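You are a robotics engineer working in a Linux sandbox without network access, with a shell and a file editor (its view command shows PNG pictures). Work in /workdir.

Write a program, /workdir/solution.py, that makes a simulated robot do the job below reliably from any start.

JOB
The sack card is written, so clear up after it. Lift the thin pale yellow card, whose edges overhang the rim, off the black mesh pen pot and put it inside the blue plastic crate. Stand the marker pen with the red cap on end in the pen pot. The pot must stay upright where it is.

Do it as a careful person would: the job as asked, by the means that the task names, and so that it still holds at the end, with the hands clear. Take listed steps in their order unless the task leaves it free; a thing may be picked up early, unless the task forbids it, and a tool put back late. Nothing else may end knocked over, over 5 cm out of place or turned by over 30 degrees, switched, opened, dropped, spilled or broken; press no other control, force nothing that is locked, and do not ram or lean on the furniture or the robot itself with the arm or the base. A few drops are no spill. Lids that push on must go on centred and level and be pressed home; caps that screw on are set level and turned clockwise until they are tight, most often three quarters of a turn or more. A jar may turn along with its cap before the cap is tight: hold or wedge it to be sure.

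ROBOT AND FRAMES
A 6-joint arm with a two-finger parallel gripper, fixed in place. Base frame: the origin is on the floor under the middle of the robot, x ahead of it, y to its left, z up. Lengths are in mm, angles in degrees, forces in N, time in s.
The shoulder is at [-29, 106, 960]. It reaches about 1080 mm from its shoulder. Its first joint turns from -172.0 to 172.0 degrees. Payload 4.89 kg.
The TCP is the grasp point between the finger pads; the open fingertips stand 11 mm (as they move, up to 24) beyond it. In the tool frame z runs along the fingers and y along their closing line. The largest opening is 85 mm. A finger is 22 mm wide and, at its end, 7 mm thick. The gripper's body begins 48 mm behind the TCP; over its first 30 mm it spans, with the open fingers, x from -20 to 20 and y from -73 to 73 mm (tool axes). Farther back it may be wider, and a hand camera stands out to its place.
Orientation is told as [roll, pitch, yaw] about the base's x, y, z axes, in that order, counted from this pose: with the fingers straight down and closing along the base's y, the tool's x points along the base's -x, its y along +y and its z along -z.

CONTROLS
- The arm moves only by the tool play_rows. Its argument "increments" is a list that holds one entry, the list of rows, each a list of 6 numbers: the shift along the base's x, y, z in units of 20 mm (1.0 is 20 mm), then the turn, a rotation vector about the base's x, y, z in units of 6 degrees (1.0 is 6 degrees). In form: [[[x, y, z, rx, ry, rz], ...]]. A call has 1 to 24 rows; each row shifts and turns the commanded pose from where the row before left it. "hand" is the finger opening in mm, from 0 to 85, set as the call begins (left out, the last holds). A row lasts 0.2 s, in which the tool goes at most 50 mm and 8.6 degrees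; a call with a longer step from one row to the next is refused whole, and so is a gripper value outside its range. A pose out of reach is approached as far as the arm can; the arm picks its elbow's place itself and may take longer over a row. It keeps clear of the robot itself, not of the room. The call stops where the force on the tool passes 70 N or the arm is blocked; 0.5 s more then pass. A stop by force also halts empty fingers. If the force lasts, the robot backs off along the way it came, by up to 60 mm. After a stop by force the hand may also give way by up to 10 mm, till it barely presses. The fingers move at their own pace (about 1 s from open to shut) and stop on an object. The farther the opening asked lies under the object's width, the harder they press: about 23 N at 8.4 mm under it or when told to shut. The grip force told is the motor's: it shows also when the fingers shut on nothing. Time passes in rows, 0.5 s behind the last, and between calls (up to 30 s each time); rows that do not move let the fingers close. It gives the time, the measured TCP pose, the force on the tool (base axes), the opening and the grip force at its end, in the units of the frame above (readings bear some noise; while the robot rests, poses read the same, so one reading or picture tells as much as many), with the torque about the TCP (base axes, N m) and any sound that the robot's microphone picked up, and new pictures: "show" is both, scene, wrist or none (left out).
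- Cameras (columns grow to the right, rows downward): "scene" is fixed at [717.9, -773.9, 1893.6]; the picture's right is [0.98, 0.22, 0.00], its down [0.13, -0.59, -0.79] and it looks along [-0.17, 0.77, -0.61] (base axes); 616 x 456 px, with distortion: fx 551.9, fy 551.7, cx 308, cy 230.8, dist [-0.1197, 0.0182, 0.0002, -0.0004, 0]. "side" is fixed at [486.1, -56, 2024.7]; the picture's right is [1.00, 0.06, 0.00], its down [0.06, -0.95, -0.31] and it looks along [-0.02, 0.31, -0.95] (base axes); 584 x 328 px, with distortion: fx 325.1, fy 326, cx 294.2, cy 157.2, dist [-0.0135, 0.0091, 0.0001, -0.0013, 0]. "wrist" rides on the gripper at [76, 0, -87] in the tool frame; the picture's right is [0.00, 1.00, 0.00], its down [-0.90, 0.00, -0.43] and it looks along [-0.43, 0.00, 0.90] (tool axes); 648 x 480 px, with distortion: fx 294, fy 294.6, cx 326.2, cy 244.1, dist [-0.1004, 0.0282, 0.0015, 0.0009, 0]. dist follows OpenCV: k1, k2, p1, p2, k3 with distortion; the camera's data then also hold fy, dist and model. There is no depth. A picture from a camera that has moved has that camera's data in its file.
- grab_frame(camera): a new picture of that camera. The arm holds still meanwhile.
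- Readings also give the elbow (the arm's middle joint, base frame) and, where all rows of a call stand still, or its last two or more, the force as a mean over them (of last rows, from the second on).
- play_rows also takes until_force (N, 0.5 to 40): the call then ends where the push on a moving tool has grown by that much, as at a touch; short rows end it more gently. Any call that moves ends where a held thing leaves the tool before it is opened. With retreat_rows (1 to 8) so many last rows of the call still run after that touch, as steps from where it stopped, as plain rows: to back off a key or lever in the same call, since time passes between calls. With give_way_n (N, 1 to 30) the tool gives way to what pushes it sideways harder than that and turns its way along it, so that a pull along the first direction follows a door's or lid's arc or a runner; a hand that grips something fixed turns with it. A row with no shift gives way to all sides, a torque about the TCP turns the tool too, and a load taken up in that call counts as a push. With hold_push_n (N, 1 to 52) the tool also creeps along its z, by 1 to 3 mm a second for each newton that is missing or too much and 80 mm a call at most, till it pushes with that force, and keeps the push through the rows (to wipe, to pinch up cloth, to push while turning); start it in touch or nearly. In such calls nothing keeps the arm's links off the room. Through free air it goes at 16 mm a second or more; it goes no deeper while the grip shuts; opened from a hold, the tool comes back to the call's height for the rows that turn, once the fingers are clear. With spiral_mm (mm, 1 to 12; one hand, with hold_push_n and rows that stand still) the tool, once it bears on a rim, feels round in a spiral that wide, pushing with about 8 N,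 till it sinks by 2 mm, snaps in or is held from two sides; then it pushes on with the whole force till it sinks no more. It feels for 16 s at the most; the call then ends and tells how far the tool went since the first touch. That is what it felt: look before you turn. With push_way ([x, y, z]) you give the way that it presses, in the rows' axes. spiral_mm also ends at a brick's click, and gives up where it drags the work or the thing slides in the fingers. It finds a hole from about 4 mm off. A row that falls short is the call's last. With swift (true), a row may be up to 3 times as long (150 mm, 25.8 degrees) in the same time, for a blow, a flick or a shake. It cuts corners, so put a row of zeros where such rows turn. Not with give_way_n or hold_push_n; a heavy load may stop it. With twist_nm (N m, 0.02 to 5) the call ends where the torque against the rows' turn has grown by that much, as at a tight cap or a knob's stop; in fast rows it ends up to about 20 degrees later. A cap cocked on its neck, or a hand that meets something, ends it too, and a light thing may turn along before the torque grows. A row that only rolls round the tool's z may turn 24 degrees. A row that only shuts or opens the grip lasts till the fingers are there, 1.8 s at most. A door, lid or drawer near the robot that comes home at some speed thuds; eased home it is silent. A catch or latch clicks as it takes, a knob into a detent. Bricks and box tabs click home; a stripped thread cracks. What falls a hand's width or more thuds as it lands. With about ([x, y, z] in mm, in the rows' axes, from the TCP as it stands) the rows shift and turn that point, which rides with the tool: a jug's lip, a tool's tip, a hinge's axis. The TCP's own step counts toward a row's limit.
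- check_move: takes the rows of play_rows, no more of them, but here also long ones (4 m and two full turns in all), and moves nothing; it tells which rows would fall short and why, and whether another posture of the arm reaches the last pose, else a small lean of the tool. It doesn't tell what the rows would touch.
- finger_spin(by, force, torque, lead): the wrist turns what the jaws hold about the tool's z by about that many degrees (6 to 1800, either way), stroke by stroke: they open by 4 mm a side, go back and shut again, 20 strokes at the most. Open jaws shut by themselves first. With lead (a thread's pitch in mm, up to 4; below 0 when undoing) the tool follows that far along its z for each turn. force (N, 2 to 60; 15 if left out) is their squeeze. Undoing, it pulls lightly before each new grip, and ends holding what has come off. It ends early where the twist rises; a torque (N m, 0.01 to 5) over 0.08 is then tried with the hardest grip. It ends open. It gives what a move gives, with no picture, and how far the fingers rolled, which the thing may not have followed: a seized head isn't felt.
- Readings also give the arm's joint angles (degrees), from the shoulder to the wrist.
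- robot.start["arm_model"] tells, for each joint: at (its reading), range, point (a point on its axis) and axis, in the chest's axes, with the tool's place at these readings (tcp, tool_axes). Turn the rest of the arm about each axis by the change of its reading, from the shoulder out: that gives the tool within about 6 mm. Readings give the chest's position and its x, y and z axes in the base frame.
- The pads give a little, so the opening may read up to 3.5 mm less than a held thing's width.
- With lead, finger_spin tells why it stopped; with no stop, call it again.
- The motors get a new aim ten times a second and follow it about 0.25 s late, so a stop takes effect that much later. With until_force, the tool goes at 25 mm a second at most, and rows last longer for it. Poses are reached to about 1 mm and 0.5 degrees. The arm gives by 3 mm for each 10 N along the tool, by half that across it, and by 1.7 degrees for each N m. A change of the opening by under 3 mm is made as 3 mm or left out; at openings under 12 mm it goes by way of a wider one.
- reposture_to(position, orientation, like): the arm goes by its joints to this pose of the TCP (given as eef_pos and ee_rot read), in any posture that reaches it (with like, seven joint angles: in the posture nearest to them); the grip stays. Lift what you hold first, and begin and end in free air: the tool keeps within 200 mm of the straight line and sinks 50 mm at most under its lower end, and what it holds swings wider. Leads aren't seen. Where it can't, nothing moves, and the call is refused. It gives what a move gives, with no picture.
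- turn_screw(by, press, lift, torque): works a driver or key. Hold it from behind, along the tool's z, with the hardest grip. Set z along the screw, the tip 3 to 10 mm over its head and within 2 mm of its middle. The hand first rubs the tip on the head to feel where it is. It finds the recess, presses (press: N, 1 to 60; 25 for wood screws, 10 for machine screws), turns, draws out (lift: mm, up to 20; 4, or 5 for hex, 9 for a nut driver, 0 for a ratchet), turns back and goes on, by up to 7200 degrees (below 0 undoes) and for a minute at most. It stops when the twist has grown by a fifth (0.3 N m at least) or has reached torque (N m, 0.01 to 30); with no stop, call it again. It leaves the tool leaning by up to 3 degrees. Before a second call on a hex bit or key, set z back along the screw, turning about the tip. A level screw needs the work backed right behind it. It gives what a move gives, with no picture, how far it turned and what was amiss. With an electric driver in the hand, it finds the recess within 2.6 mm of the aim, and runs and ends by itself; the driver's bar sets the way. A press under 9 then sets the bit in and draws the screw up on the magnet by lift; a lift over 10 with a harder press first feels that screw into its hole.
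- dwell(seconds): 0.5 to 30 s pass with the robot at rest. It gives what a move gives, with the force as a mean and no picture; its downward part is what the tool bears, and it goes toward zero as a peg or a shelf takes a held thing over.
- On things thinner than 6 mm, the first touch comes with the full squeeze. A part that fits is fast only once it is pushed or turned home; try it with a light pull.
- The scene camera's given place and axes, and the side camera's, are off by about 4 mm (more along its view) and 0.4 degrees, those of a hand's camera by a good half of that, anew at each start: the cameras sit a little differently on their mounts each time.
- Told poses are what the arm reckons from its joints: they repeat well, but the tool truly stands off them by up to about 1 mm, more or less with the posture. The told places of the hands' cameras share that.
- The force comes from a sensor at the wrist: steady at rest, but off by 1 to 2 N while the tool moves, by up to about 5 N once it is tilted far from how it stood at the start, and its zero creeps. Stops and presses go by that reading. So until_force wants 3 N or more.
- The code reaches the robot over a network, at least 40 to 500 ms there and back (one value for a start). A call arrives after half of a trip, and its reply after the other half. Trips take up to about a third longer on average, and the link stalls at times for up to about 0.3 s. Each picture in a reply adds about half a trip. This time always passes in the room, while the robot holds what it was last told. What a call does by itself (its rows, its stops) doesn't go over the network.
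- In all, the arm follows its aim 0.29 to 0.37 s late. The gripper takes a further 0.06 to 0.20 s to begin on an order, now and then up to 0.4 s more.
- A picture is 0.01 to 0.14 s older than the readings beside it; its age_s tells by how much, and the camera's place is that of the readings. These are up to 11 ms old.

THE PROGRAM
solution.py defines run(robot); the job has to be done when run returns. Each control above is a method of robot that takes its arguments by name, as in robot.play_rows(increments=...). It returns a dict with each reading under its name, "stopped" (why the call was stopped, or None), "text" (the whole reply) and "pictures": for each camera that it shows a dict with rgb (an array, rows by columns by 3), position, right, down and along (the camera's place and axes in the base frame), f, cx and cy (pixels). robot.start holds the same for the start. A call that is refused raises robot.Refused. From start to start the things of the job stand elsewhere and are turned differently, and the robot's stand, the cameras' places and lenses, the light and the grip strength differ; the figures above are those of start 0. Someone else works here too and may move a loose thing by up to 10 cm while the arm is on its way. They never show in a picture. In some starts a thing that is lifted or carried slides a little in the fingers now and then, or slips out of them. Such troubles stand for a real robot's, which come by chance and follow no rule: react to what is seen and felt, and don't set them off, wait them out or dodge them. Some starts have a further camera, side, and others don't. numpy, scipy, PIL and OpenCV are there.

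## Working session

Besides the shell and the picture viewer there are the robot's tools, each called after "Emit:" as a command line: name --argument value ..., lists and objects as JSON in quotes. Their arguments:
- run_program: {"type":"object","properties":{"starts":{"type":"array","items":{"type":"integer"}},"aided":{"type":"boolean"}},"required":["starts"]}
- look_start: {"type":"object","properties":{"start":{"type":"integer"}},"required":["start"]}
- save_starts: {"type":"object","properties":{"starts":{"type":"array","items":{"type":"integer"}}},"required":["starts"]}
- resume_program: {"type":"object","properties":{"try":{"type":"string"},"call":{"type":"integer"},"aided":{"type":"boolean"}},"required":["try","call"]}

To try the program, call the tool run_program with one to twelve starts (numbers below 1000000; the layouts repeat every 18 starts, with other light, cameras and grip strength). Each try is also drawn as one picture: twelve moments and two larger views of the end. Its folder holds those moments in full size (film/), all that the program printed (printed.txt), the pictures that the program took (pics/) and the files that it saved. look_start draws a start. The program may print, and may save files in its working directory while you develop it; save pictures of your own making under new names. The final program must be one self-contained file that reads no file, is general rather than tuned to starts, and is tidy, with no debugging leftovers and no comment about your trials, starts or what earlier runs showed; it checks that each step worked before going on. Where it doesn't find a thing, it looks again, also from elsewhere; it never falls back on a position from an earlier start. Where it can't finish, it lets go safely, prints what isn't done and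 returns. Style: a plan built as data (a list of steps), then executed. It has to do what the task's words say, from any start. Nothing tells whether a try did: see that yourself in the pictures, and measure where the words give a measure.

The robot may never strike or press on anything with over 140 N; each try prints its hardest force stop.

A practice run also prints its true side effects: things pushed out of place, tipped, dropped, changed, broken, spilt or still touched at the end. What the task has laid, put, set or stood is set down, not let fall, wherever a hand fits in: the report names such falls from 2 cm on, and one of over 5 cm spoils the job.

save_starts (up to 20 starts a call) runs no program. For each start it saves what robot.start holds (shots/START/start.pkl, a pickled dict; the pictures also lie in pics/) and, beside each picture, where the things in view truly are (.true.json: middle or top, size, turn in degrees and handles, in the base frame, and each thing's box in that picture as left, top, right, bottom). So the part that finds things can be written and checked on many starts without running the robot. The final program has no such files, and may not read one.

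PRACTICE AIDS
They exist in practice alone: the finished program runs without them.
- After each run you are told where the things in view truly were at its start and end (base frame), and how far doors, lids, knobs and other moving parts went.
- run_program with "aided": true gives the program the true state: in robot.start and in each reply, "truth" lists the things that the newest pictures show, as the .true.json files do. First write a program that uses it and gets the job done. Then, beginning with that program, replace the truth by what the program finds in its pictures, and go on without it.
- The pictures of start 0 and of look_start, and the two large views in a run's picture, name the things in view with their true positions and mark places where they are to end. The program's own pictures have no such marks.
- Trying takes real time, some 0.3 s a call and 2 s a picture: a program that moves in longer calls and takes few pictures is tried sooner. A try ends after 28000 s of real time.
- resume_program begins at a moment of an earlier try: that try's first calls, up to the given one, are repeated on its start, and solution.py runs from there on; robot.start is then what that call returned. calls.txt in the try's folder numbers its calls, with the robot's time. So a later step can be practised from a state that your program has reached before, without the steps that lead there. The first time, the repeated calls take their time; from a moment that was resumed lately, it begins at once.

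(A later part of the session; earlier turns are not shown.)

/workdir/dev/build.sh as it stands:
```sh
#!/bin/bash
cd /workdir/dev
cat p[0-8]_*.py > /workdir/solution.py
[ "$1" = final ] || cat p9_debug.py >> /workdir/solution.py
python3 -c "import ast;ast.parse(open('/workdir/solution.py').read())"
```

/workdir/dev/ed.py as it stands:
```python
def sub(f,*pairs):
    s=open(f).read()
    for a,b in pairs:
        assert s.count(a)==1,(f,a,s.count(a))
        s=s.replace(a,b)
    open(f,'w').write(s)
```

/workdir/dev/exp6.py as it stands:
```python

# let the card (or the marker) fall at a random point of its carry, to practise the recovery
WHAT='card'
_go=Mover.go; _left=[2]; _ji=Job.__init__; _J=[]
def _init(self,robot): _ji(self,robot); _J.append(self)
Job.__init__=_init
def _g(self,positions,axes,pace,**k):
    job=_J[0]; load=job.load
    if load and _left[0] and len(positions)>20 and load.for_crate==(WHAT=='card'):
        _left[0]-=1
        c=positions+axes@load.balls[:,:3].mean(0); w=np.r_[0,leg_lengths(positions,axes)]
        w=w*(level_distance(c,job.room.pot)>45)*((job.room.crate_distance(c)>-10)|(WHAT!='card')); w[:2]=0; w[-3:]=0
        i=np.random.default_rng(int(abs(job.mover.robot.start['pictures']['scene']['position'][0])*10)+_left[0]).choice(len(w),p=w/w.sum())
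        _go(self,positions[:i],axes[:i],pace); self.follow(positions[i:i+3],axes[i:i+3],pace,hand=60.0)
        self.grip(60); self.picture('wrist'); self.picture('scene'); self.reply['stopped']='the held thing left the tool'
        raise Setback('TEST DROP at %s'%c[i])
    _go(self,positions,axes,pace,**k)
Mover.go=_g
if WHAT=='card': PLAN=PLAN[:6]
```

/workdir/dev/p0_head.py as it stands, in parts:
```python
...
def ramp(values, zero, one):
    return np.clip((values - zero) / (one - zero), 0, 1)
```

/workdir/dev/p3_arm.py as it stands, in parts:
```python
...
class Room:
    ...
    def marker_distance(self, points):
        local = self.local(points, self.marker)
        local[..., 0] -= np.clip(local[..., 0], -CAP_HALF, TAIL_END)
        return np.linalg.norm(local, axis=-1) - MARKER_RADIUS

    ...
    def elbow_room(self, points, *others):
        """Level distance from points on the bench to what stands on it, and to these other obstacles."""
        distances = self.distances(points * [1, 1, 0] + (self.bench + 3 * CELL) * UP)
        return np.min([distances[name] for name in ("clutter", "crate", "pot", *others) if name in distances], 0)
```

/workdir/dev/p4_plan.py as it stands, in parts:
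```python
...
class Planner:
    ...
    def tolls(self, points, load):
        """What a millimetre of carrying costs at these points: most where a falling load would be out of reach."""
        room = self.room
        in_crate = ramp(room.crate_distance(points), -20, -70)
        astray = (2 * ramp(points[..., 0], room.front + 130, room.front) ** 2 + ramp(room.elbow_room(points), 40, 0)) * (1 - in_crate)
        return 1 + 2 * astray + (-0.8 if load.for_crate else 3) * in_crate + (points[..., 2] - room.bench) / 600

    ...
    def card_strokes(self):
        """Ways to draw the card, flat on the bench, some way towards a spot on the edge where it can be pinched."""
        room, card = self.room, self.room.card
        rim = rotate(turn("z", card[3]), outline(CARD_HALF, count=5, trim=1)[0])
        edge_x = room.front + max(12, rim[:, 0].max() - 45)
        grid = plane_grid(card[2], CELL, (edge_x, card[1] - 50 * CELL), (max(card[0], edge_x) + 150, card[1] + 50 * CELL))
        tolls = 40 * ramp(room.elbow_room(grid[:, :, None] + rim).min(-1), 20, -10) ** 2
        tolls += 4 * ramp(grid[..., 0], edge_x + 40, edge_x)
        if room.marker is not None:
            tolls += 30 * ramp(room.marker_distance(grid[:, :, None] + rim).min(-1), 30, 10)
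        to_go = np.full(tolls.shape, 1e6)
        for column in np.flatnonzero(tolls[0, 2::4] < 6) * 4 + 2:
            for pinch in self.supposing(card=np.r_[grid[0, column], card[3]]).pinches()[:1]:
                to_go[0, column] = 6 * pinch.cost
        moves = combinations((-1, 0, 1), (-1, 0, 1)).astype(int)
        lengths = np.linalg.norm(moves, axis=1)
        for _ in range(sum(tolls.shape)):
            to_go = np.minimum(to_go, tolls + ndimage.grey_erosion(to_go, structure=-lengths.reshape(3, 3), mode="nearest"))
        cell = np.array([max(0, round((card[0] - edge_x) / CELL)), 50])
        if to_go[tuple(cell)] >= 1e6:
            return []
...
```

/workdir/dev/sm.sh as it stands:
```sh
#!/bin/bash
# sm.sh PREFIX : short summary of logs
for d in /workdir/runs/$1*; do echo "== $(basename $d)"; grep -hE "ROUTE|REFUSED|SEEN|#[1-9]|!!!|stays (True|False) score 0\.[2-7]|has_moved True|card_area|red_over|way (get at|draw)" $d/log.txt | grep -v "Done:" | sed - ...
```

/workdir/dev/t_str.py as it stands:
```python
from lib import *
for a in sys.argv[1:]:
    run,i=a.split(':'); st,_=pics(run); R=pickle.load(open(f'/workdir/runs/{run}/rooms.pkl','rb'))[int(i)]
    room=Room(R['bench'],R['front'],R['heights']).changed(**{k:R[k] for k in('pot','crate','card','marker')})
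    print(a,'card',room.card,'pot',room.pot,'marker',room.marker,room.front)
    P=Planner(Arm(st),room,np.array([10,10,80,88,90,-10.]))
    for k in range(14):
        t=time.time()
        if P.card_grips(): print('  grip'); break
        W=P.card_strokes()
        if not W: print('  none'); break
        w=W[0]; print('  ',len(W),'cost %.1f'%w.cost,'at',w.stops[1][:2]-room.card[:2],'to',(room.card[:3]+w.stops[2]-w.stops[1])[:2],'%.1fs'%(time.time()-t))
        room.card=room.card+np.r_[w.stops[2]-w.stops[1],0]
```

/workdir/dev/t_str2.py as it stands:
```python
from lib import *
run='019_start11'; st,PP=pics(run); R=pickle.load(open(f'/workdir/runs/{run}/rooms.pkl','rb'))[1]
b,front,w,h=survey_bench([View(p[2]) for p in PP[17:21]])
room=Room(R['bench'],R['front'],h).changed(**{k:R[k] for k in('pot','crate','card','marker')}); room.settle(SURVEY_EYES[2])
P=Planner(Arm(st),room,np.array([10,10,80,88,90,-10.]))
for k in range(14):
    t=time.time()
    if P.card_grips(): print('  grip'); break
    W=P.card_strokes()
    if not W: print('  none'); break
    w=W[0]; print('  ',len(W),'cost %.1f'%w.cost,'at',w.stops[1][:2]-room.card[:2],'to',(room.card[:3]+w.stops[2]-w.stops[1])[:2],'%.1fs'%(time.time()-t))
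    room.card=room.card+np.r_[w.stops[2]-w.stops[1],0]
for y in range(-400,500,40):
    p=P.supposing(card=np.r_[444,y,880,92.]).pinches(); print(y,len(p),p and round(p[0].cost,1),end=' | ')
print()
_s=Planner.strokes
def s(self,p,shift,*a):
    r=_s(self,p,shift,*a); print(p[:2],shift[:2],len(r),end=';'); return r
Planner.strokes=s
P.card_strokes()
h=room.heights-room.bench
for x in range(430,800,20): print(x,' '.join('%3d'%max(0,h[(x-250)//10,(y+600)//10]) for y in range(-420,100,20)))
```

```bash
cd /workdir/dev; python3 - <<'EOF'
from ed import sub
sub('p4_plan.py',
('''        tolls = 40 * ramp(room.elbow_room(grid[:, :, None] + rim).min(-1), 20, -10) ** 2
''','''        tolls = 300 * ramp(room.elbow_room(grid[:, :, None] + rim).min(-1), 25, -5) ** 4
'''),
('''ramp(room.marker_distance(grid[:, :, None] + rim).min(-1), 30, 10)
''','''ramp(room.marker_distance(grid[:, :, None] + rim).min(-1), 30, 0)
'''),
('''        for column in np.flatnonzero(tolls[0, 2::4] < 6) * 4 + 2:
''','''        for column in np.flatnonzero(tolls[0, 2::4] < 8) * 4 + 2:
'''))
EOF
python3 t_str2.py | head -12;  python3 t_str.py 019_start1:-1 019_start6:1
```

```text
   45 cost 2.8 at [0. 0.] to [514.    54.44] 5.9s
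   45 cost 2.6 at [0. 0.] to [524.   124.44] 7.3s
   45 cost 1.1 at [0. 0.] to [544.   194.44] 8.7s
   45 cost 0.9 at [0. 0.] to [484.   234.44] 9.6s
   45 cost 0.8 at [19.98  0.93] to [444.   234.44] 8.9s
  none
-400 2627 3.0 | -360 2239 3.0 | -320 1998 3.0 | -280 1855 3.0 | -240 1745 3.0 | -200 1541 3.0 | -160 1271 3.0 | -120 1001 3.6 | -80 782 3.5 | -40 609 3.4 | 0 506 3.5 | 40 451 4.3 | 80 446 4.0 | 120 491 3.8 | 160 566 3.4 | 200 733 3.4 | 240 981 3.4 | 280 1281 3.4 | 320 1596 3.4 | 360 1885 3.3 | 400 2202 3.0 | 440 2448 2.9 | 480 2488 2.9 | 
430   0   0   0   0   0   0   0   0   0   0   0   0   0   0   0   0   0   0   0   0   0   0   0   0   0   0
450   0   0   0   0   0   0   0   0   0   0   0   0   0   0   0   0   0   0   0   0   0   0   0   0   0   0
470   0   0   0   0   0   0   0   0   0   0   0  59  99  99  99  39   0   0   0   0   0   0   0   0   0   0
490   0   0   0   0   0   0   0   0   0   0   0  59  99  99  99  39   0   0   0   0   0   0   0   0   0   0
510   0   0   0   0   0   0   0  99  99  99   0  59  99  99  99  39   0   0   0   0   0   0   0   0   0   0
019_start1:-1 card [676.    -8.91 879.9  104.99] pot [584.28 -16.15 879.9    0.  ] marker [493.06 115.56 888.9   86.96] 432.0
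   22 cost 7.2 at [-1.4   8.17] to [664.    61.09] 7.2s
   43 cost 3.8 at [0. 0.] to [614.   121.09] 5.9s
   42 cost 1.1 at [19.32  5.17] to [544.   111.09] 5.2s
   21 cost 6.1 at [ 25.01 -16.08] to [474.    61.09] 5.2s
   39 cost 3.3 at [-13.63 -26.42] to [444.    -8.91] 6.2s
  grip
019_start6:1 card [584.31 265.16 880.39 110.51] pot [439.23 448.45 880.39   0.  ] marker [463.88 242.5  889.39 353.97] 382.0
   12 cost 7.5 at [18.73  7.01] to [584.84 195.16] 2.7s
   30 cost 3.4 at [0. 0.] to [594.84 125.16] 3.7s
   45 cost 1.2 at [0. 0.] to [524.84 115.16] 4.6s
   45 cost 1.0 at [0. 0.] to [454.84 115.16] 4.9s
   45 cost 1.0 at [0. 0.] to [394.84 115.16] 4.8s
  grip
```

```bash
cd /workdir/dev; ./build.sh
```

```text
(no output)
```

Emit:
run_program --starts '[36,37,38,39,40,41,42,43,44,45,46,47]' --aided true

```text
start 36: the program ran to its end; ended at 488 s after 246 calls; force stops 0; side effects: none; picture: runs/020_start36/film.png
truly, at the start (base frame, mm): sack card middle [538.0, 237.0, 978.0], turned 67.0 degrees; plastic crate middle [649.0, 490.0, 965.0], turned -180.0 degrees; marker pen middle [507.0, -21.0, 889.0], turned 121.0 degrees; pen pot middle [538.0, 237.0, 929.0], turned 67.0 degrees
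truly, at the end (base frame, mm): sack card middle [560.0, 500.0, 892.0], turned 95.0 degrees; plastic crate middle [649.0, 490.0, 965.0], turned -180.0 degrees; marker pen middle [537.0, 245.0, 951.0], turned 169.0 degrees; pen pot middle [538.0, 237.0, 929.0], turned 67.0 degrees; cardboard box front flap middle [742.0, 100.0, 1087.0], turned to 6.0 degrees (shut -90.0, open 60.0); cardboard box left flap middle [828.0, 217.0, 1083.0], turned to 7.0 degrees (shut -90.0, open 60.0)
truly, parts that move: cardboard box front flap turns from -90 (shut) to 60 (open) degrees: 6 at the start, 6 to 6 on the way, 6 at the end; cardboard box left flap turns from -90 (shut) to 60 (open) degrees: 7 at the start, 7 to 7 on the way, 7 at the end; cardboard box right flap turns from -90 (shut) to 60 (open) degrees: 5 at the start, 5 to 5 on the way, 5 at the end; cardboard box back flap turns from -90 (shut) to 60 (open) degrees: 4 at the start, 4 to 4 on the way, 4 at the end; left supplies bench drawer slides from 0 (shut) to 385 (open) mm: 0 at the start, 0 to 0 on the way, 0 at the end
pinch the card and lift it: stopped in row 8: the held thing left the tool; the commanded pose is now the measured one
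grip the marker and lift it: stopped in row 7: the held thing left the tool; the commanded pose is now the measured one
grip the marker and lift it: the marker is not between the fingers
grip the marker and lift it: stopped in row 7: the held thing left the tool; the commanded pose is now the measured one
grip the marker and lift it: stopped in row 6: the held thing left the tool; the commanded pose is now the measured one
Done: put the card inside the crate
Done: stand the marker in the pot

start 37: the program ran to its end; ended at 166 s after 93 calls; force stops 0; side effects: none; picture: runs/020_start37/film.png
truly, at the start (base frame, mm): sack card middle [584.0, -16.0, 978.0], turned -100.0 degrees; plastic crate middle [654.0, 544.0, 965.0], turned 3.0 degrees; marker pen middle [493.0, 160.0, 889.0], turned -92.0 degrees; pen pot middle [584.0, -16.0, 929.0], turned -100.0 degrees
truly, at the end (base frame, mm): sack card middle [656.0, 525.0, 892.0], turned -28.0 degrees; plastic crate middle [654.0, 544.0, 965.0], turned 3.0 degrees; marker pen middle [583.0, -17.0, 951.0], turned -40.0 degrees; pen pot middle [584.0, -16.0, 929.0], turned -100.0 degrees; cardboard box front flap middle [742.0, 50.0, 1087.0], turned to 6.0 degrees (shut -90.0, open 60.0); cardboard box left flap middle [828.0, 167.0, 1083.0], turned to 7.0 degrees (shut -90.0, open 60.0); cardboard box right flap middle [828.0, -66.0, 1083.0], turned to 5.0 degrees (shut -90.0, open 60.0); label roll middle [629.0, -200.0, 932.0], turned 0.0 degrees; cardboard box middle [828.0, 50.0, 961.0], turned -90.0 degrees; cardboard box back flap middle [913.0, 50.0, 1088.0], turned to 4.0 degrees (shut -90.0, open 60.0)
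truly, parts that move: cardboard box front flap turns from -90 (shut) to 60 (open) degrees: 6 at the start, 6 to 6 on the way, 6 at the end; cardboard box left flap turns from -90 (shut) to 60 (open) degrees: 7 at the start, 7 to 7 on the way, 7 at the end; cardboard box right flap turns from -90 (shut) to 60 (open) degrees: 5 at the start, 5 to 5 on the way, 5 at the end; cardboard box back flap turns from -90 (shut) to 60 (open) degrees: 4 at the start, 4 to 4 on the way, 4 at the end; spray bottle trigger turns from 0 (shut) to 20 (open) degrees: -0 at the start, -0 to -0 on the way, -0 at the end
Done: put the card inside the crate
Done: stand the marker in the pot

start 38: the program ran to its end; ended at 258 s after 155 calls; force stops 0; side effects: none; picture: runs/020_start38/film.png
truly, at the start (base frame, mm): sack card middle [498.0, 329.0, 978.0], turned -172.0 degrees; plastic crate middle [692.0, 702.0, 965.0], turned -180.0 degrees; marker pen middle [609.0, 191.0, 889.0], turned 22.0 degrees; pen pot middle [498.0, 329.0, 929.0], turned -172.0 degrees
truly, at the end (base frame, mm): sack card middle [715.0, 749.0, 892.0], turned 155.0 degrees; plastic crate middle [692.0, 702.0, 965.0], turned -180.0 degrees; marker pen middle [497.0, 329.0, 951.0], turned -92.0 degrees; pen pot middle [498.0, 329.0, 929.0], turned -172.0 degrees; cardboard box front flap middle [742.0, 150.0, 1087.0], turned to 6.0 degrees (shut -90.0, open 60.0)
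truly, parts that move: cardboard box front flap turns from -90 (shut) to 60 (open) degrees: 6 at the start, 6 to 6 on the way, 6 at the end; cardboard box left flap turns from -90 (shut) to 60 (open) degrees: 7 at the start, 7 to 7 on the way, 7 at the end; cardboard box right flap turns from -90 (shut) to 60 (open) degrees: 5 at the start, 5 to 5 on the way, 5 at the end; cardboard box back flap turns from -90 (shut) to 60 (open) degrees: 4 at the start, 4 to 4 on the way, 4 at the end
grip the marker and lift it: the marker is not between the fingers
grip the marker and lift it: stopped in row 8: the held thing left the tool; the commanded pose is now the measured one
Done: put the card inside the crate
Done: stand the marker in the pot

start 39: the program ran to its end; ended at 208 s after 111 calls; force stops 0; side effects: none; picture: runs/020_start39/film.png
truly, at the start (base frame, mm): sack card middle [600.0, 234.0, 978.0], turned -87.0 degrees; plastic crate middle [609.0, 653.0, 965.0], turned -162.0 degrees; marker pen middle [688.0, 5.0, 889.0], turned 81.0 degrees; pen pot middle [600.0, 234.0, 929.0], turned -87.0 degrees
truly, at the end (base frame, mm): sack card middle [627.0, 673.0, 892.0], turned -34.0 degrees; plastic crate middle [609.0, 653.0, 965.0], turned -162.0 degrees; marker pen middle [598.0, 232.0, 951.0], turned 29.0 degrees; pen pot middle [600.0, 234.0, 929.0], turned -87.0 degrees; cardboard box front flap middle [742.0, 100.0, 1087.0], turned to 6.0 degrees (shut -90.0, open 60.0); cardboard box left flap middle [828.0, 217.0, 1083.0], turned to 7.0 degrees (shut -90.0, open 60.0)
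truly, parts that move: cardboard box front flap turns from -90 (shut) to 60 (open) degrees: 6 at the start, 6 to 6 on the way, 6 at the end; cardboard box left flap turns from -90 (shut) to 60 (open) degrees: 7 at the start, 7 to 7 on the way, 7 at the end; cardboard box right flap turns from -90 (shut) to 60 (open) degrees: 5 at the start, 5 to 5 on the way, 5 at the end; cardboard box back flap turns from -90 (shut) to 60 (open) degrees: 4 at the start, 4 to 4 on the way, 4 at the end; left supplies bench drawer slides from 0 (shut) to 385 (open) mm: 0 at the start, 0 to 0 on the way, 0 at the end; spray bottle trigger turns from 0 (shut) to 20 (open) degrees: -0 at the start, -0 to -0 on the way, -0 at the end; right supplies bench drawer slides from 0 (shut) to 385 (open) mm: 0 at the start, 0 to 0 on the way, 0 at the end
Done: put the card inside the crate
Done: stand the marker in the pot

start 40: the program ran to its end; ended at 196 s after 94 calls; force stops 0; side effects: none; picture: runs/020_start40/film.png
truly, at the start (base frame, mm): sack card middle [538.0, 285.0, 978.0], turned 154.0 degrees; plastic crate middle [701.0, 636.0, 965.0], turned 156.0 degrees; marker pen middle [549.0, 133.0, 889.0], turned -160.0 degrees; pen pot middle [538.0, 285.0, 929.0], turned 154.0 degrees
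truly, at the end (base frame, mm): sack card middle [731.0, 633.0, 892.0], turned 125.0 degrees; plastic crate middle [701.0, 636.0, 965.0], turned 156.0 degrees; marker pen middle [547.0, 275.0, 948.0], turned -54.0 degrees; pen pot middle [538.0, 285.0, 929.0], turned 154.0 degrees; cardboard box front flap middle [792.0, 150.0, 1087.0], turned to 6.0 degrees (shut -90.0, open 60.0)
truly, parts that move: cardboard box front flap turns from -90 (shut) to 60 (open) degrees: 6 at the start, 6 to 6 on the way, 6 at the end; cardboard box left flap turns from -90 (shut) to 60 (open) degrees: 7 at the start, 7 to 7 on the way, 7 at the end; cardboard box right flap turns from -90 (shut) to 60 (open) degrees: 5 at the start, 5 to 5 on the way, 5 at the end; cardboard box back flap turns from -90 (shut) to 60 (open) degrees: 4 at the start, 4 to 4 on the way, 4 at the end; left supplies bench drawer slides from 0 (shut) to 385 (open) mm: 0 at the start, 0 to 0 on the way, 0 at the end; right supplies bench drawer slides from 0 (shut) to 385 (open) mm: 0 at the start, 0 to 0 on the way, 0 at the end
Done: put the card inside the crate
Done: stand the marker in the pot

start 41: the program ran to its end; ended at 227 s after 125 calls; force stops 0; side effects: none; picture: runs/020_start41/film.png
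truly, at the start (base frame, mm): sack card middle [626.0, 191.0, 978.0], turned -119.0 degrees; plastic crate middle [529.0, 566.0, 965.0], turned 71.0 degrees; marker pen middle [511.0, 218.0, 889.0], turned -86.0 degrees; pen pot middle [626.0, 191.0, 929.0], turned -119.0 degrees
truly, at the end (base frame, mm): sack card middle [544.0, 527.0, 892.0], turned -108.0 degrees; plastic crate middle [529.0, 566.0, 965.0], turned 71.0 degrees; marker pen middle [624.0, 189.0, 951.0], turned -31.0 degrees; pen pot middle [626.0, 191.0, 929.0], turned -118.0 degrees; cardboard box front flap middle [692.0, 150.0, 1087.0], turned to 6.0 degrees (shut -90.0, open 60.0); cardboard box left flap middle [778.0, 267.0, 1083.0], turned to 7.0 degrees (shut -90.0, open 60.0); cardboard box right flap middle [778.0, 34.0, 1083.0], turned to 5.0 degrees (shut -90.0, open 60.0); cardboard box back flap middle [863.0, 150.0, 1088.0], turned to 4.0 degrees (shut -90.0, open 60.0); cardboard box middle [778.0, 150.0, 961.0], turned -90.0 degrees; label roll middle [573.0, -100.0, 932.0], turned 0.0 degrees
truly, parts that move: cardboard box front flap turns from -90 (shut) to 60 (open) degrees: 6 at the start, 6 to 6 on the way, 6 at the end; cardboard box left flap turns from -90 (shut) to 60 (open) degrees: 7 at the start, 7 to 7 on the way, 7 at the end; cardboard box right flap turns from -90 (shut) to 60 (open) degrees: 5 at the start, 5 to 5 on the way, 5 at the end; cardboard box back flap turns from -90 (shut) to 60 (open) degrees: 4 at the start, 4 to 4 on the way, 4 at the end; spray bottle trigger turns from 0 (shut) to 20 (open) degrees: -0 at the start, -0 to -0 on the way, -0 at the end; left supplies bench drawer slides from 0 (shut) to 385 (open) mm: 0 at the start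, 0 to 0 on the way, 0 at the end; right supplies bench drawer slides from 0 (shut) to 385 (open) mm: 0 at the start, 0 to 0 on the way, 0 at the end
grip the marker and lift it: the marker is not between the fingers
Done: put the card inside the crate
Done: stand the marker in the pot

start 42: the program ran to its end; ended at 280 s after 156 calls; force stops 0; side effects: none; picture: runs/020_start42/film.png
truly, at the start (base frame, mm): sack card middle [440.0, 453.0, 978.0], turned 107.0 degrees; plastic crate middle [626.0, 696.0, 965.0], turned -180.0 degrees; marker pen middle [512.0, 263.0, 889.0], turned 173.0 degrees; pen pot middle [440.0, 453.0, 929.0], turned 107.0 degrees
truly, at the end (base frame, mm): sack card middle [653.0, 717.0, 892.0], turned 139.0 degrees; plastic crate middle [626.0, 696.0, 965.0], turned -180.0 degrees; marker pen middle [444.0, 454.0, 951.0], turned 100.0 degrees; pen pot middle [440.0, 453.0, 929.0], turned 107.0 degrees
truly, parts that move: cardboard box front flap turns from -90 (shut) to 60 (open) degrees: 6 at the start, 6 to 6 on the way, 6 at the end; cardboard box left flap turns from -90 (shut) to 60 (open) degrees: 7 at the start, 7 to 7 on the way, 7 at the end; cardboard box right flap turns from -90 (shut) to 60 (open) degrees: 5 at the start, 5 to 5 on the way, 5 at the end; left supplies bench drawer slides from 0 (shut) to 385 (open) mm: 0 at the start, 0 to 0 on the way, 0 at the end; cardboard box back flap turns from -90 (shut) to 60 (open) degrees: 4 at the start, 4 to 4 on the way, 4 at the end
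grip the marker and lift it: stopped in row 9: the held thing left the tool; the commanded pose is now the measured one
grip the marker and lift it: stopped in row 8: the held thing left the tool; the commanded pose is now the measured one
Done: put the card inside the crate
Done: stand the marker in the pot

start 43: the program ran to its end; ended at 177 s after 95 calls; force stops 0; side effects: none; picture: runs/020_start43/film.png
truly, at the start (base frame, mm): sack card middle [500.0, 317.0, 978.0], turned 45.0 degrees; plastic crate middle [711.0, 617.0, 965.0], turned 92.0 degrees; marker pen middle [469.0, 114.0, 889.0], turned 98.0 degrees; pen pot middle [500.0, 317.0, 929.0], turned 45.0 degrees
truly, at the end (base frame, mm): sack card middle [696.0, 645.0, 892.0], turned 51.0 degrees; plastic crate middle [711.0, 617.0, 965.0], turned 92.0 degrees; marker pen middle [498.0, 317.0, 951.0], turned 107.0 degrees; pen pot middle [500.0, 317.0, 929.0], turned 45.0 degrees; cardboard box front flap middle [742.0, 100.0, 1087.0], turned to 6.0 degrees (shut -90.0, open 60.0)
truly, parts that move: cardboard box front flap turns from -90 (shut) to 60 (open) degrees: 6 at the start, 6 to 6 on the way, 6 at the end; cardboard box left flap turns from -90 (shut) to 60 (open) degrees: 7 at the start, 7 to 7 on the way, 7 at the end; cardboard box right flap turns from -90 (shut) to 60 (open) degrees: 5 at the start, 5 to 5 on the way, 5 at the end; left supplies bench drawer slides from 0 (shut) to 385 (open) mm: 0 at the start, 0 to 0 on the way, 0 at the end; cardboard box back flap turns from -90 (shut) to 60 (open) degrees: 4 at the start, 4 to 4 on the way, 4 at the end
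Done: put the card inside the crate
Done: stand the marker in the pot

start 44: the program ran to its end; ended at 181 s after 95 calls; force stops 0; side effects: none; picture: runs/020_start44/film.png
truly, at the start (base frame, mm): sack card middle [527.0, 288.0, 978.0], turned -102.0 degrees; plastic crate middle [597.0, 640.0, 965.0], turned 132.0 degrees; marker pen middle [509.0, 154.0, 889.0], turned 19.0 degrees; pen pot middle [527.0, 288.0, 929.0], turned -102.0 degrees; label roll middle [498.0, -129.0, 932.0], turned 0.0 degrees; cardboard box front flap middle [692.0, 150.0, 1087.0], turned to 6.0 degrees (shut -90.0, open 60.0)
truly, at the end (base frame, mm): sack card middle [638.0, 573.0, 892.0], turned -97.0 degrees; plastic crate middle [597.0, 640.0, 965.0], turned 132.0 degrees; marker pen middle [527.0, 286.0, 951.0], turned 5.0 degrees; pen pot middle [527.0, 288.0, 929.0], turned -102.0 degrees; cardboard box front flap middle [692.0, 150.0, 1087.0], turned to 6.0 degrees (shut -90.0, open 60.0); cardboard box left flap middle [778.0, 267.0, 1083.0], turned to 7.0 degrees (shut -90.0, open 60.0)
truly, parts that move: cardboard box front flap turns from -90 (shut) to 60 (open) degrees: 6 at the start, 6 to 6 on the way, 6 at the end; cardboard box left flap turns from -90 (shut) to 60 (open) degrees: 7 at the start, 7 to 7 on the way, 7 at the end; cardboard box right flap turns from -90 (shut) to 60 (open) degrees: 5 at the start, 5 to 5 on the way, 5 at the end; cardboard box back flap turns from -90 (shut) to 60 (open) degrees: 4 at the start, 4 to 4 on the way, 4 at the end
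Done: put the card inside the crate
Done: stand the marker in the pot

start 45: the program ran to its end; ended at 170 s after 95 calls; force stops 0; side effects: none; picture: runs/020_start45/film.png
truly, at the start (base frame, mm): sack card middle [551.0, 160.0, 978.0], turned 57.0 degrees; plastic crate middle [685.0, 573.0, 965.0], turned 4.0 degrees; marker pen middle [687.0, -67.0, 889.0], turned 74.0 degrees; pen pot middle [551.0, 160.0, 929.0], turned 57.0 degrees; label roll middle [598.0, -193.0, 932.0], turned 0.0 degrees; cardboard box front flap middle [792.0, 100.0, 1087.0], turned to 6.0 degrees (shut -90.0, open 60.0)
truly, at the end (base frame, mm): sack card middle [694.0, 571.0, 892.0], turned 68.0 degrees; plastic crate middle [685.0, 573.0, 965.0], turned 4.0 degrees; marker pen middle [551.0, 155.0, 951.0], turned 7.0 degrees; pen pot middle [551.0, 160.0, 929.0], turned 57.0 degrees; cardboard box front flap middle [792.0, 100.0, 1087.0], turned to 6.0 degrees (shut -90.0, open 60.0); cardboard box left flap middle [878.0, 217.0, 1083.0], turned to 7.0 degrees (shut -90.0, open 60.0)
truly, parts that move: cardboard box front flap turns from -90 (shut) to 60 (open) degrees: 6 at the start, 6 to 6 on the way, 6 at the end; cardboard box left flap turns from -90 (shut) to 60 (open) degrees: 7 at the start, 7 to 7 on the way, 7 at the end; cardboard box right flap turns from -90 (shut) to 60 (open) degrees: 5 at the start, 5 to 5 on the way, 5 at the end; cardboard box back flap turns from -90 (shut) to 60 (open) degrees: 4 at the start, 4 to 4 on the way, 4 at the end; spray bottle trigger turns from 0 (shut) to 20 (open) degrees: -0 at the start, -0 to -0 on the way, -0 at the end
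Done: put the card inside the crate
Done: stand the marker in the pot

start 46: the program ran to its end; ended at 219 s after 96 calls; force stops 0; side effects: none; picture: runs/020_start46/film.png
truly, at the start (base frame, mm): sack card middle [572.0, 202.0, 978.0], turned -95.0 degrees; plastic crate middle [565.0, 545.0, 965.0], turned -108.0 degrees; marker pen middle [601.0, -27.0, 889.0], turned -149.0 degrees; pen pot middle [572.0, 202.0, 929.0], turned -95.0 degrees
truly, at the end (base frame, mm): sack card middle [605.0, 479.0, 892.0], turned -102.0 degrees; plastic crate middle [565.0, 545.0, 965.0], turned -108.0 degrees; marker pen middle [571.0, 201.0, 951.0], turned 94.0 degrees; pen pot middle [572.0, 202.0, 929.0], turned -95.0 degrees; cardboard box front flap middle [692.0, 100.0, 1087.0], turned to 6.0 degrees (shut -90.0, open 60.0); cardboard box left flap middle [778.0, 217.0, 1083.0], turned to 7.0 degrees (shut -90.0, open 60.0); cardboard box right flap middle [778.0, -16.0, 1083.0], turned to 5.0 degrees (shut -90.0, open 60.0); cardboard box middle [778.0, 100.0, 961.0], turned -90.0 degrees; cardboard box back flap middle [863.0, 100.0, 1088.0], turned to 4.0 degrees (shut -90.0, open 60.0)
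truly, parts that move: cardboard box front flap turns from -90 (shut) to 60 (open) degrees: 6 at the start, 6 to 6 on the way, 6 at the end; cardboard box left flap turns from -90 (shut) to 60 (open) degrees: 7 at the start, 7 to 7 on the way, 7 at the end; cardboard box right flap turns from -90 (shut) to 60 (open) degrees: 5 at the start, 5 to 5 on the way, 5 at the end; cardboard box back flap turns from -90 (shut) to 60 (open) degrees: 4 at the start, 4 to 4 on the way, 4 at the end; left supplies bench drawer slides from 0 (shut) to 385 (open) mm: 0 at the start, 0 to 0 on the way, 0 at the end; spray bottle trigger turns from 0 (shut) to 20 (open) degrees: -0 at the start, -0 to -0 on the way, -0 at the end; right supplies bench drawer slides from 0 (shut) to 385 (open) mm: 0 at the start, 0 to 0 on the way, 0 at the end
Done: put the card inside the crate
Done: stand the marker in the pot

start 47: the program ran to its end; ended at 208 s after 121 calls; force stops 0; side effects: none; picture: runs/020_start47/film.png
truly, at the start (base frame, mm): sack card middle [614.0, 29.0, 978.0], turned 106.0 degrees; plastic crate middle [808.0, 664.0, 965.0], turned -12.0 degrees; marker pen middle [458.0, 61.0, 889.0], turned 84.0 degrees; pen pot middle [614.0, 29.0, 929.0], turned 106.0 degrees; cardboard box front flap middle [742.0, 100.0, 1087.0], turned to 6.0 degrees (shut -90.0, open 60.0); label roll middle [499.0, -150.0, 932.0], turned 0.0 degrees
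truly, at the end (base frame, mm): sack card middle [765.0, 738.0, 892.0], turned -174.0 degrees; plastic crate middle [808.0, 664.0, 965.0], turned -12.0 degrees; marker pen middle [616.0, 32.0, 951.0], turned 97.0 degrees; pen pot middle [614.0, 29.0, 929.0], turned 106.0 degrees; cardboard box front flap middle [742.0, 100.0, 1087.0], turned to 6.0 degrees (shut -90.0, open 60.0); cardboard box left flap middle [828.0, 217.0, 1083.0], turned to 7.0 degrees (shut -90.0, open 60.0); cardboard box right flap middle [828.0, -16.0, 1083.0], turned to 5.0 degrees (shut -90.0, open 60.0); label roll middle [499.0, -150.0, 932.0], turned 0.0 degrees; cardboard box middle [828.0, 100.0, 961.0], turned -90.0 degrees; cardboard box back flap middle [913.0, 100.0, 1088.0], turned to 4.0 degrees (shut -90.0, open 60.0); label roll middle [549.0, -260.0, 932.0], turned 0.0 degrees
truly, parts that move: cardboard box front flap turns from -90 (shut) to 60 (open) degrees: 6 at the start, 6 to 6 on the way, 6 at the end; cardboard box left flap turns from -90 (shut) to 60 (open) degrees: 7 at the start, 7 to 7 on the way, 7 at the end; cardboard box right flap turns from -90 (shut) to 60 (open) degrees: 5 at the start, 5 to 5 on the way, 5 at the end; cardboard box back flap turns from -90 (shut) to 60 (open) degrees: 4 at the start, 4 to 4 on the way, 4 at the end; spray bottle trigger turns from 0 (shut) to 20 (open) degrees: -0 at the start, -0 to -0 on the way, -0 at the end; light switch rocker turns from -7 (shut) to 7 (open) degrees: 7 at the start, 7 to 7 on the way, 7 at the end
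grip the marker and lift it: the marker is not between the fingers
Done: put the card inside the crate
Done: stand the marker in the pot
```

```bash
cd /workdir/dev; ./sm.sh 020 | cut -c1-900
```

```text
== 020_start36
!!!!!! pinch the card and lift it: stopped in row 8: the held thing left the tool| card_area 0.0 | card_area 0.0 | card_area 0.0 | card_area 3906.0 |!!!!!! grip the marker and lift it: stopped in row 7: the held thing left the tool|!!!!!! grip the marker and lift it: the marker is not between the fingers|!!!!!! grip the marker and lift it: stopped in row 7: the held thing left the tool|!!!!!! grip the marker and lift it: stopped in row 6: the held thing left the tool| SEEN planned [47.8 -0. 38.5] seen [48. -0. 42.] true [47.5 -1. 41.8]| red_over 1.0 
== 020_start37
 card_area 3735.0 | SEEN planned [47.3 -0. 38.4] seen [46.4 -0. 40.8] true [45.5 -0.6 39.3]| red_over 1.0 
== 020_start38
 REFUSED take_card:1329/_set_out:1534 would fall short: row 16, 17, 21 (row 16: the arm would meet the robot's| REFUSED take_card:1329/_set_out:1534 would fall short: row 16, 17, 21 (row 16: the arm would meet the robot's| REFUSED take_card:1329/_set_out:1534 would fall short: row 16, 17, 21 (row 16: the arm would meet the robot's| way pinch the card #1 of 16 cost 14.0 az 102 dip 6| card_area 3402.0 |!!!!!! grip the marker and lift it: the marker is not between the fingers|!!!!!! grip the marker and lift it: stopped in row 8: the held thing left the tool| SEEN planned [50.4 0. 26.7] seen [51.9 0. 29.7] true [51.1 0.3 25.8]| red_over 1.0 
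== 020_start39
 card_area 3420.0 | way get at the marker #0 of 8 cost 7.4 az -7 dip 69| way get at the marker #0 of 15 cost 2.5 az 0 dip 90| SEEN planned [49.6 0. 32.5] seen [49.2 0. 34.7] true [48. -1.1 32.5]| red_over 1.0 
== 020_start40
 stays True score 0.77 off 2.0| card_area 3330.0 | stays True score 0.70 off 6.2| SEEN planned [-46.9 -0. 38.1] seen None true [-43.1 -0. 44.6]| red_over 1.0 
== 020_start41
 card_area 3888.0 |!!!!!! grip the marker and lift it: the marker is not between the fingers| SEEN planned [48.2 -0. 38.2] seen [45.2 -0. 45. ] true [45.5 -0.7 44.8]| SEEN planned [45.2 -0. 45. ] seen [45.2 -0. 45. ] true [44.8 0.2 44.9]| red_over 1.0 
== 020_start42
 card_area 3267.0 |!!!!!! grip the marker and lift it: stopped in row 9: the held thing left the tool|!!!!!! grip the marker and lift it: stopped in row 8: the held thing left the tool| SEEN planned [48. -0. 38.5] seen [49. -0. 39.9] true [47.9 -0.8 37.8]| red_over 1.0 
== 020_start43
 card_area 3240.0 | SEEN planned [47.7 -0. 38.5] seen [47.2 -0. 39.8] true [47.3 -0.1 40.3]| red_over 1.0 
== 020_start44
 card_area 2421.0 | SEEN planned [50. 0. 30.6] seen [51.6 0. 32.7] true [50.2 0. 30.9]| red_over 1.0 
== 020_start45
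 card_area 3447.0 | SEEN planned [49.7 -0. 33.5] seen [52. -0. 31.6] true [48.8 -1. 32.7]| red_over 1.0 
== 020_start46
 card_area 3969.0 | stays True score 0.66 off 5.4| SEEN planned [-49.8 0. 28.4] seen None true [-50.2 -0.2 29.3]| red_over 1.0 
== 020_start47
 card_area 2457.0 |!!!!!! grip the marker and lift it: the marker is not between the fingers| SEEN planned [43.5 -0. 48.2] seen [43.3 -0. 49.5] true [41.8 0.3 48.6]| red_over 1.0 
```

```bash
cd /workdir/dev; grep -m1 REFUSED ../runs/020_start38/log.txt | cut -c1-300; for d in ../runs/0[0-2]*; do f=$d/log.txt; [ -f $f ] || continue; grep -nE "left the tool" $f | grep -E "^[0-9]+: +[0-9.]+ (take_card|lay_card)" | while IFS=: read n rest; do echo "$(basename $d) $(echo $rest | sed -E 's/ +/ /g; s/ F .*stopped//; s/: the held.*//' | cut -c1-100) -> $(tail -n +$n $f | grep -m3 'TRUTH sack card' | sed -E 's/.*card //; s/ +/ /g' | paste -sd' ')"; done; done
```

```text
      REFUSED take_card:1329/_set_out:1534 would fall short: row 16, 17, 21 (row 16: the arm would meet the robot's body; short by 19.0 mm and 6.0 degrees; no clear posture reaches the last pose from here; it does with the tool turned by [14.0
008_start11 81.4 lay_card:984/travel:908 17 {} [ 737.2 560.1 1162.6] w 0.0 in row 15 -> [807. 722. 892. -82. 180.]
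008_start13 62.2 take_card:977 10 {} [ 571.2 184.3 1086.2] w 0.0 in row 8 -> [629. 133. 978. 87. 0.] [629. 134. 979. 87. 1.] [635. 133. 991. 85. 18.]
008_start13 141.8 lay_card:986 10 {} [559.3 644.4 989.9] w 0.0 in row 10 -> [ 595. 664. 892. -161. 0.]
008_start8 90.9 lay_card:986 10 {} [597.1 580.8 983. ] w 0.0 in row 10 -> [ 649. 586. 892. -149. 0.]
011_start11 75.1 lay_card:1304/travel:1127 21 {} [ 705.4 558.4 1165.2] w 0.0 in row 19 -> [ 707. 680. 892. -114. 180.]
011_start8 83.5 lay_card:1306 13 {'until_force': 7.0} [ 631.9 677.3 1005.1] w 0.0 in row 11 -> [576. 687. 892. -31. 0.]
015_start3 72.6 lay_card:1306 13 {'until_force': 7.0} [ 572.9 672.4 1069.7] w 0.0 in row 7 -> [608. 635. 892. -29. 0.]
019_start15 233.7 take_card:1330 13 {} [ 336.1 254.5 1027.4] w 0.0 in row 8 -> [396. 269. 880. 61. 180.] [405. 268. 889. 63. 169.] [ 377. 277. 1063. 65. 152.]
019_start17 270.4 take_card:1330 13 {} [ 391. 114.7 1051.5] w 0.0 in row 10 -> [460. 99. 880. 40. 180.] [464. 98. 888. 41. 168.] [ 444. 116. 1066. 42. 159.]
019_start22 250.9 take_card:1330 13 {} [444.1 424.5 990.1] w 0.0 in row 6 -> [ 518. 418. 880. -143. 0.] [ 527. 414. 887. -139. 9.] [ 503. 435. 1055. -139. 37.]
020_start36 72.5 take_card:1338 8 {} [ 453.8 202.6 1100.8] w 0.0 in row 8 -> [517. 250. 978. 54. 0.] [517. 250. 982. 54. 6.] [ 531. 229. 1071. 54. 6.]
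```

```bash
cd /workdir/dev; for d in ../runs/0[0-2]*; do f=$d/log.txt; [ -f $f ] || continue; grep -nE "left the tool" $f | grep -E "^[0-9]+: +[0-9.]+ (take_marker|stand_marker)" | while IFS=: read n rest; do echo "$(basename $d) $(echo $rest | sed -E 's/ +/ /g; s/ w .*stopped//; s/: the held.*//; s/^[0-9.]+ //; s/:[0-9]+//g' | cut -c1-100) <- $(head -n $n $f | grep 'TRUTH marker' | tail -1 | sed -E 's/.*pen //; s/ +/ /g') -> $(tail -n +$n $f | grep -m2 'TRUTH marker' | sed -E 's/.*pen //; s/ +/ /g' | paste -sd' ')"; done; done | sed 's/\. / /g; s/\.\]/]/g'
```

```text
007_start1 stand_marker/travel 15 {} [ 590.5 17.9 1123.2] in row 6 <- [ 568 73 1045 -70 44] -> [662 -2 890 -34 53]
008_start14 take_marker 16 {} [ 646.2 132.2 1045.4] in row 14 <- [612 179 889 -54 0] -> [657 117 889 -58 0] [657 117 889 -59 0]
008_start14 stand_marker/travel 14 {} [ 694.6 230.3 1067.7] in row 12 <- [ 657 118 1029 -59 1] -> [704 221 889 -20 0]
010_start13 stand_marker/travel 18 {} [ 484.4 324 1110 ] in row 8 <- [498 344 998 21 101] -> [ 535 334 888 -147 36] [ 533 335 888 -145 43]
011_start1 stand_marker/travel 19 {} [ 506.8 -32 1111.6] in row 14 <- [493 160 998 -92 0] -> [534 -22 889 99 179] [534 -22 889 98 179]
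011_start10 take_marker 9 {} [515.8 3.2 998.9] in row 6 <- [ 573 11 888 -170 146] -> [ 576 15 889 -171 179] [ 576 15 889 -172 179]
011_start3 take_marker 9 {} [ 623.6 75.3 1018.4] in row 9 <- [614 17 889 80 0] -> [614 15 889 80 0] [614 15 889 79 0]
011_start3 take_marker 9 {} [623.9 73.3 994.4] in row 6 <- [614 15 889 79 0] -> [615 19 890 73 36] [616 17 890 73 36]
011_start3 take_marker 9 {} [ 631.1 75.1 1018.2] in row 9 <- [615 19 890 73 36] -> [616 17 890 73 36] [615 17 890 72 36]
011_start8 stand_marker 9 {'until_force': 7.0} [ 508.6 286.4 1037.1] in row 7 <- [ 530 288 1079 137 90] -> [539 299 950 47 75]
013_start3 take_marker 9 {} [585.1 82.3 979.6] in row 5 <- [575 24 889 80 0] -> [584 24 888 79 54] [584 23 888 80 54]
013_start3 take_marker 9 {} [594.9 79.8 985.2] in row 6 <- [584 22 888 79 54] -> [582 23 888 79 54] [581 23 998 79 54]
014_start3 take_marker 9 {} [ 661.8 71.2 1000.5] in row 6 <- [631 29 889 47 1] -> [642 28 889 47 18] [642 28 889 46 20]
014_start3 take_marker 9 {} [672.2 70.2 978 ] in row 5 <- [642 28 889 46 20] -> [650 26 888 45 54] [646 31 888 39 53]
014_start3 take_marker 9 {} [680.1 70.6 990.4] in row 6 <- [645 33 888 39 54] -> [644 36 888 44 36] [644 37 888 44 35]
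014_start3 take_marker 9 {} [ 675.7 77.6 1019.5] in row 8 <- [643 37 888 44 36] -> [639 41 889 44 18]
016_start3 take_marker 9 {} [ 590.8 77.9 1016.7] in row 9 <- [572 30 888 70 146] -> [586 59 888 69 162] [587 59 888 68 162]
016_start3 take_marker 9 {} [625.2 113.7 991.7] in row 6 <- [599 69 889 60 144] -> [601 72 890 63 126] [601 72 890 63 125]
016_start3 take_marker 9 {} [624.8 118 983.3] in row 6 <- [601 72 890 63 125] -> [603 74 890 64 108]
020_start36 take_marker 9 {} [ 477.5 28.7 1004.1] in row 7 <- [507 -21 889 120 0] -> [504 -16 889 118 18] [564 -30 888 118 54]
020_start36 take_marker 9 {} [ 538.7 22 1000.6] in row 7 <- [565 -30 888 116 54] -> [565 -27 888 118 54] [566 -27 888 117 55]
020_start36 take_marker 9 {} [538.2 24.2 983.9] in row 6 <- [566 -27 888 117 55] -> [564 -27 888 118 54] [564 -27 888 117 56]
020_start38 take_marker 9 {} [ 613 246.7 1015.4] in row 8 <- [566 224 889 26 18] -> [563 223 890 28 108] [562 223 890 29 108]
020_start42 take_marker 9 {} [ 453.8 269.7 1018.2] in row 9 <- [512 263 889 173 0] -> [483 266 890 176 1] [483 266 889 176 0]
020_start42 take_marker 9 {} [ 424 269.2 1012.5] in row 8 <- [483 265 889 175 0] -> [483 264 889 174 18] [483 264 889 173 18]
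```

```bash
cd /workdir/dev; ./build.sh; sed "s/^WHAT='card'/WHAT='marker'/; s/_left=\[2\]/_left=[3]/; s/(level_distance(c,job.room.pot)>45)/(level_distance(c,job.room.pot)>25)/" exp6.py >> ../solution.py; tail -22 ../solution.py | head -5
```

```text
def run(robot):
    try: _run(robot)
    finally: _pk.dump((robot.start,_PICS),open('pics.pkl','wb'))

# let the card (or the marker) fall at a random point of its carry, to practise the recovery
```

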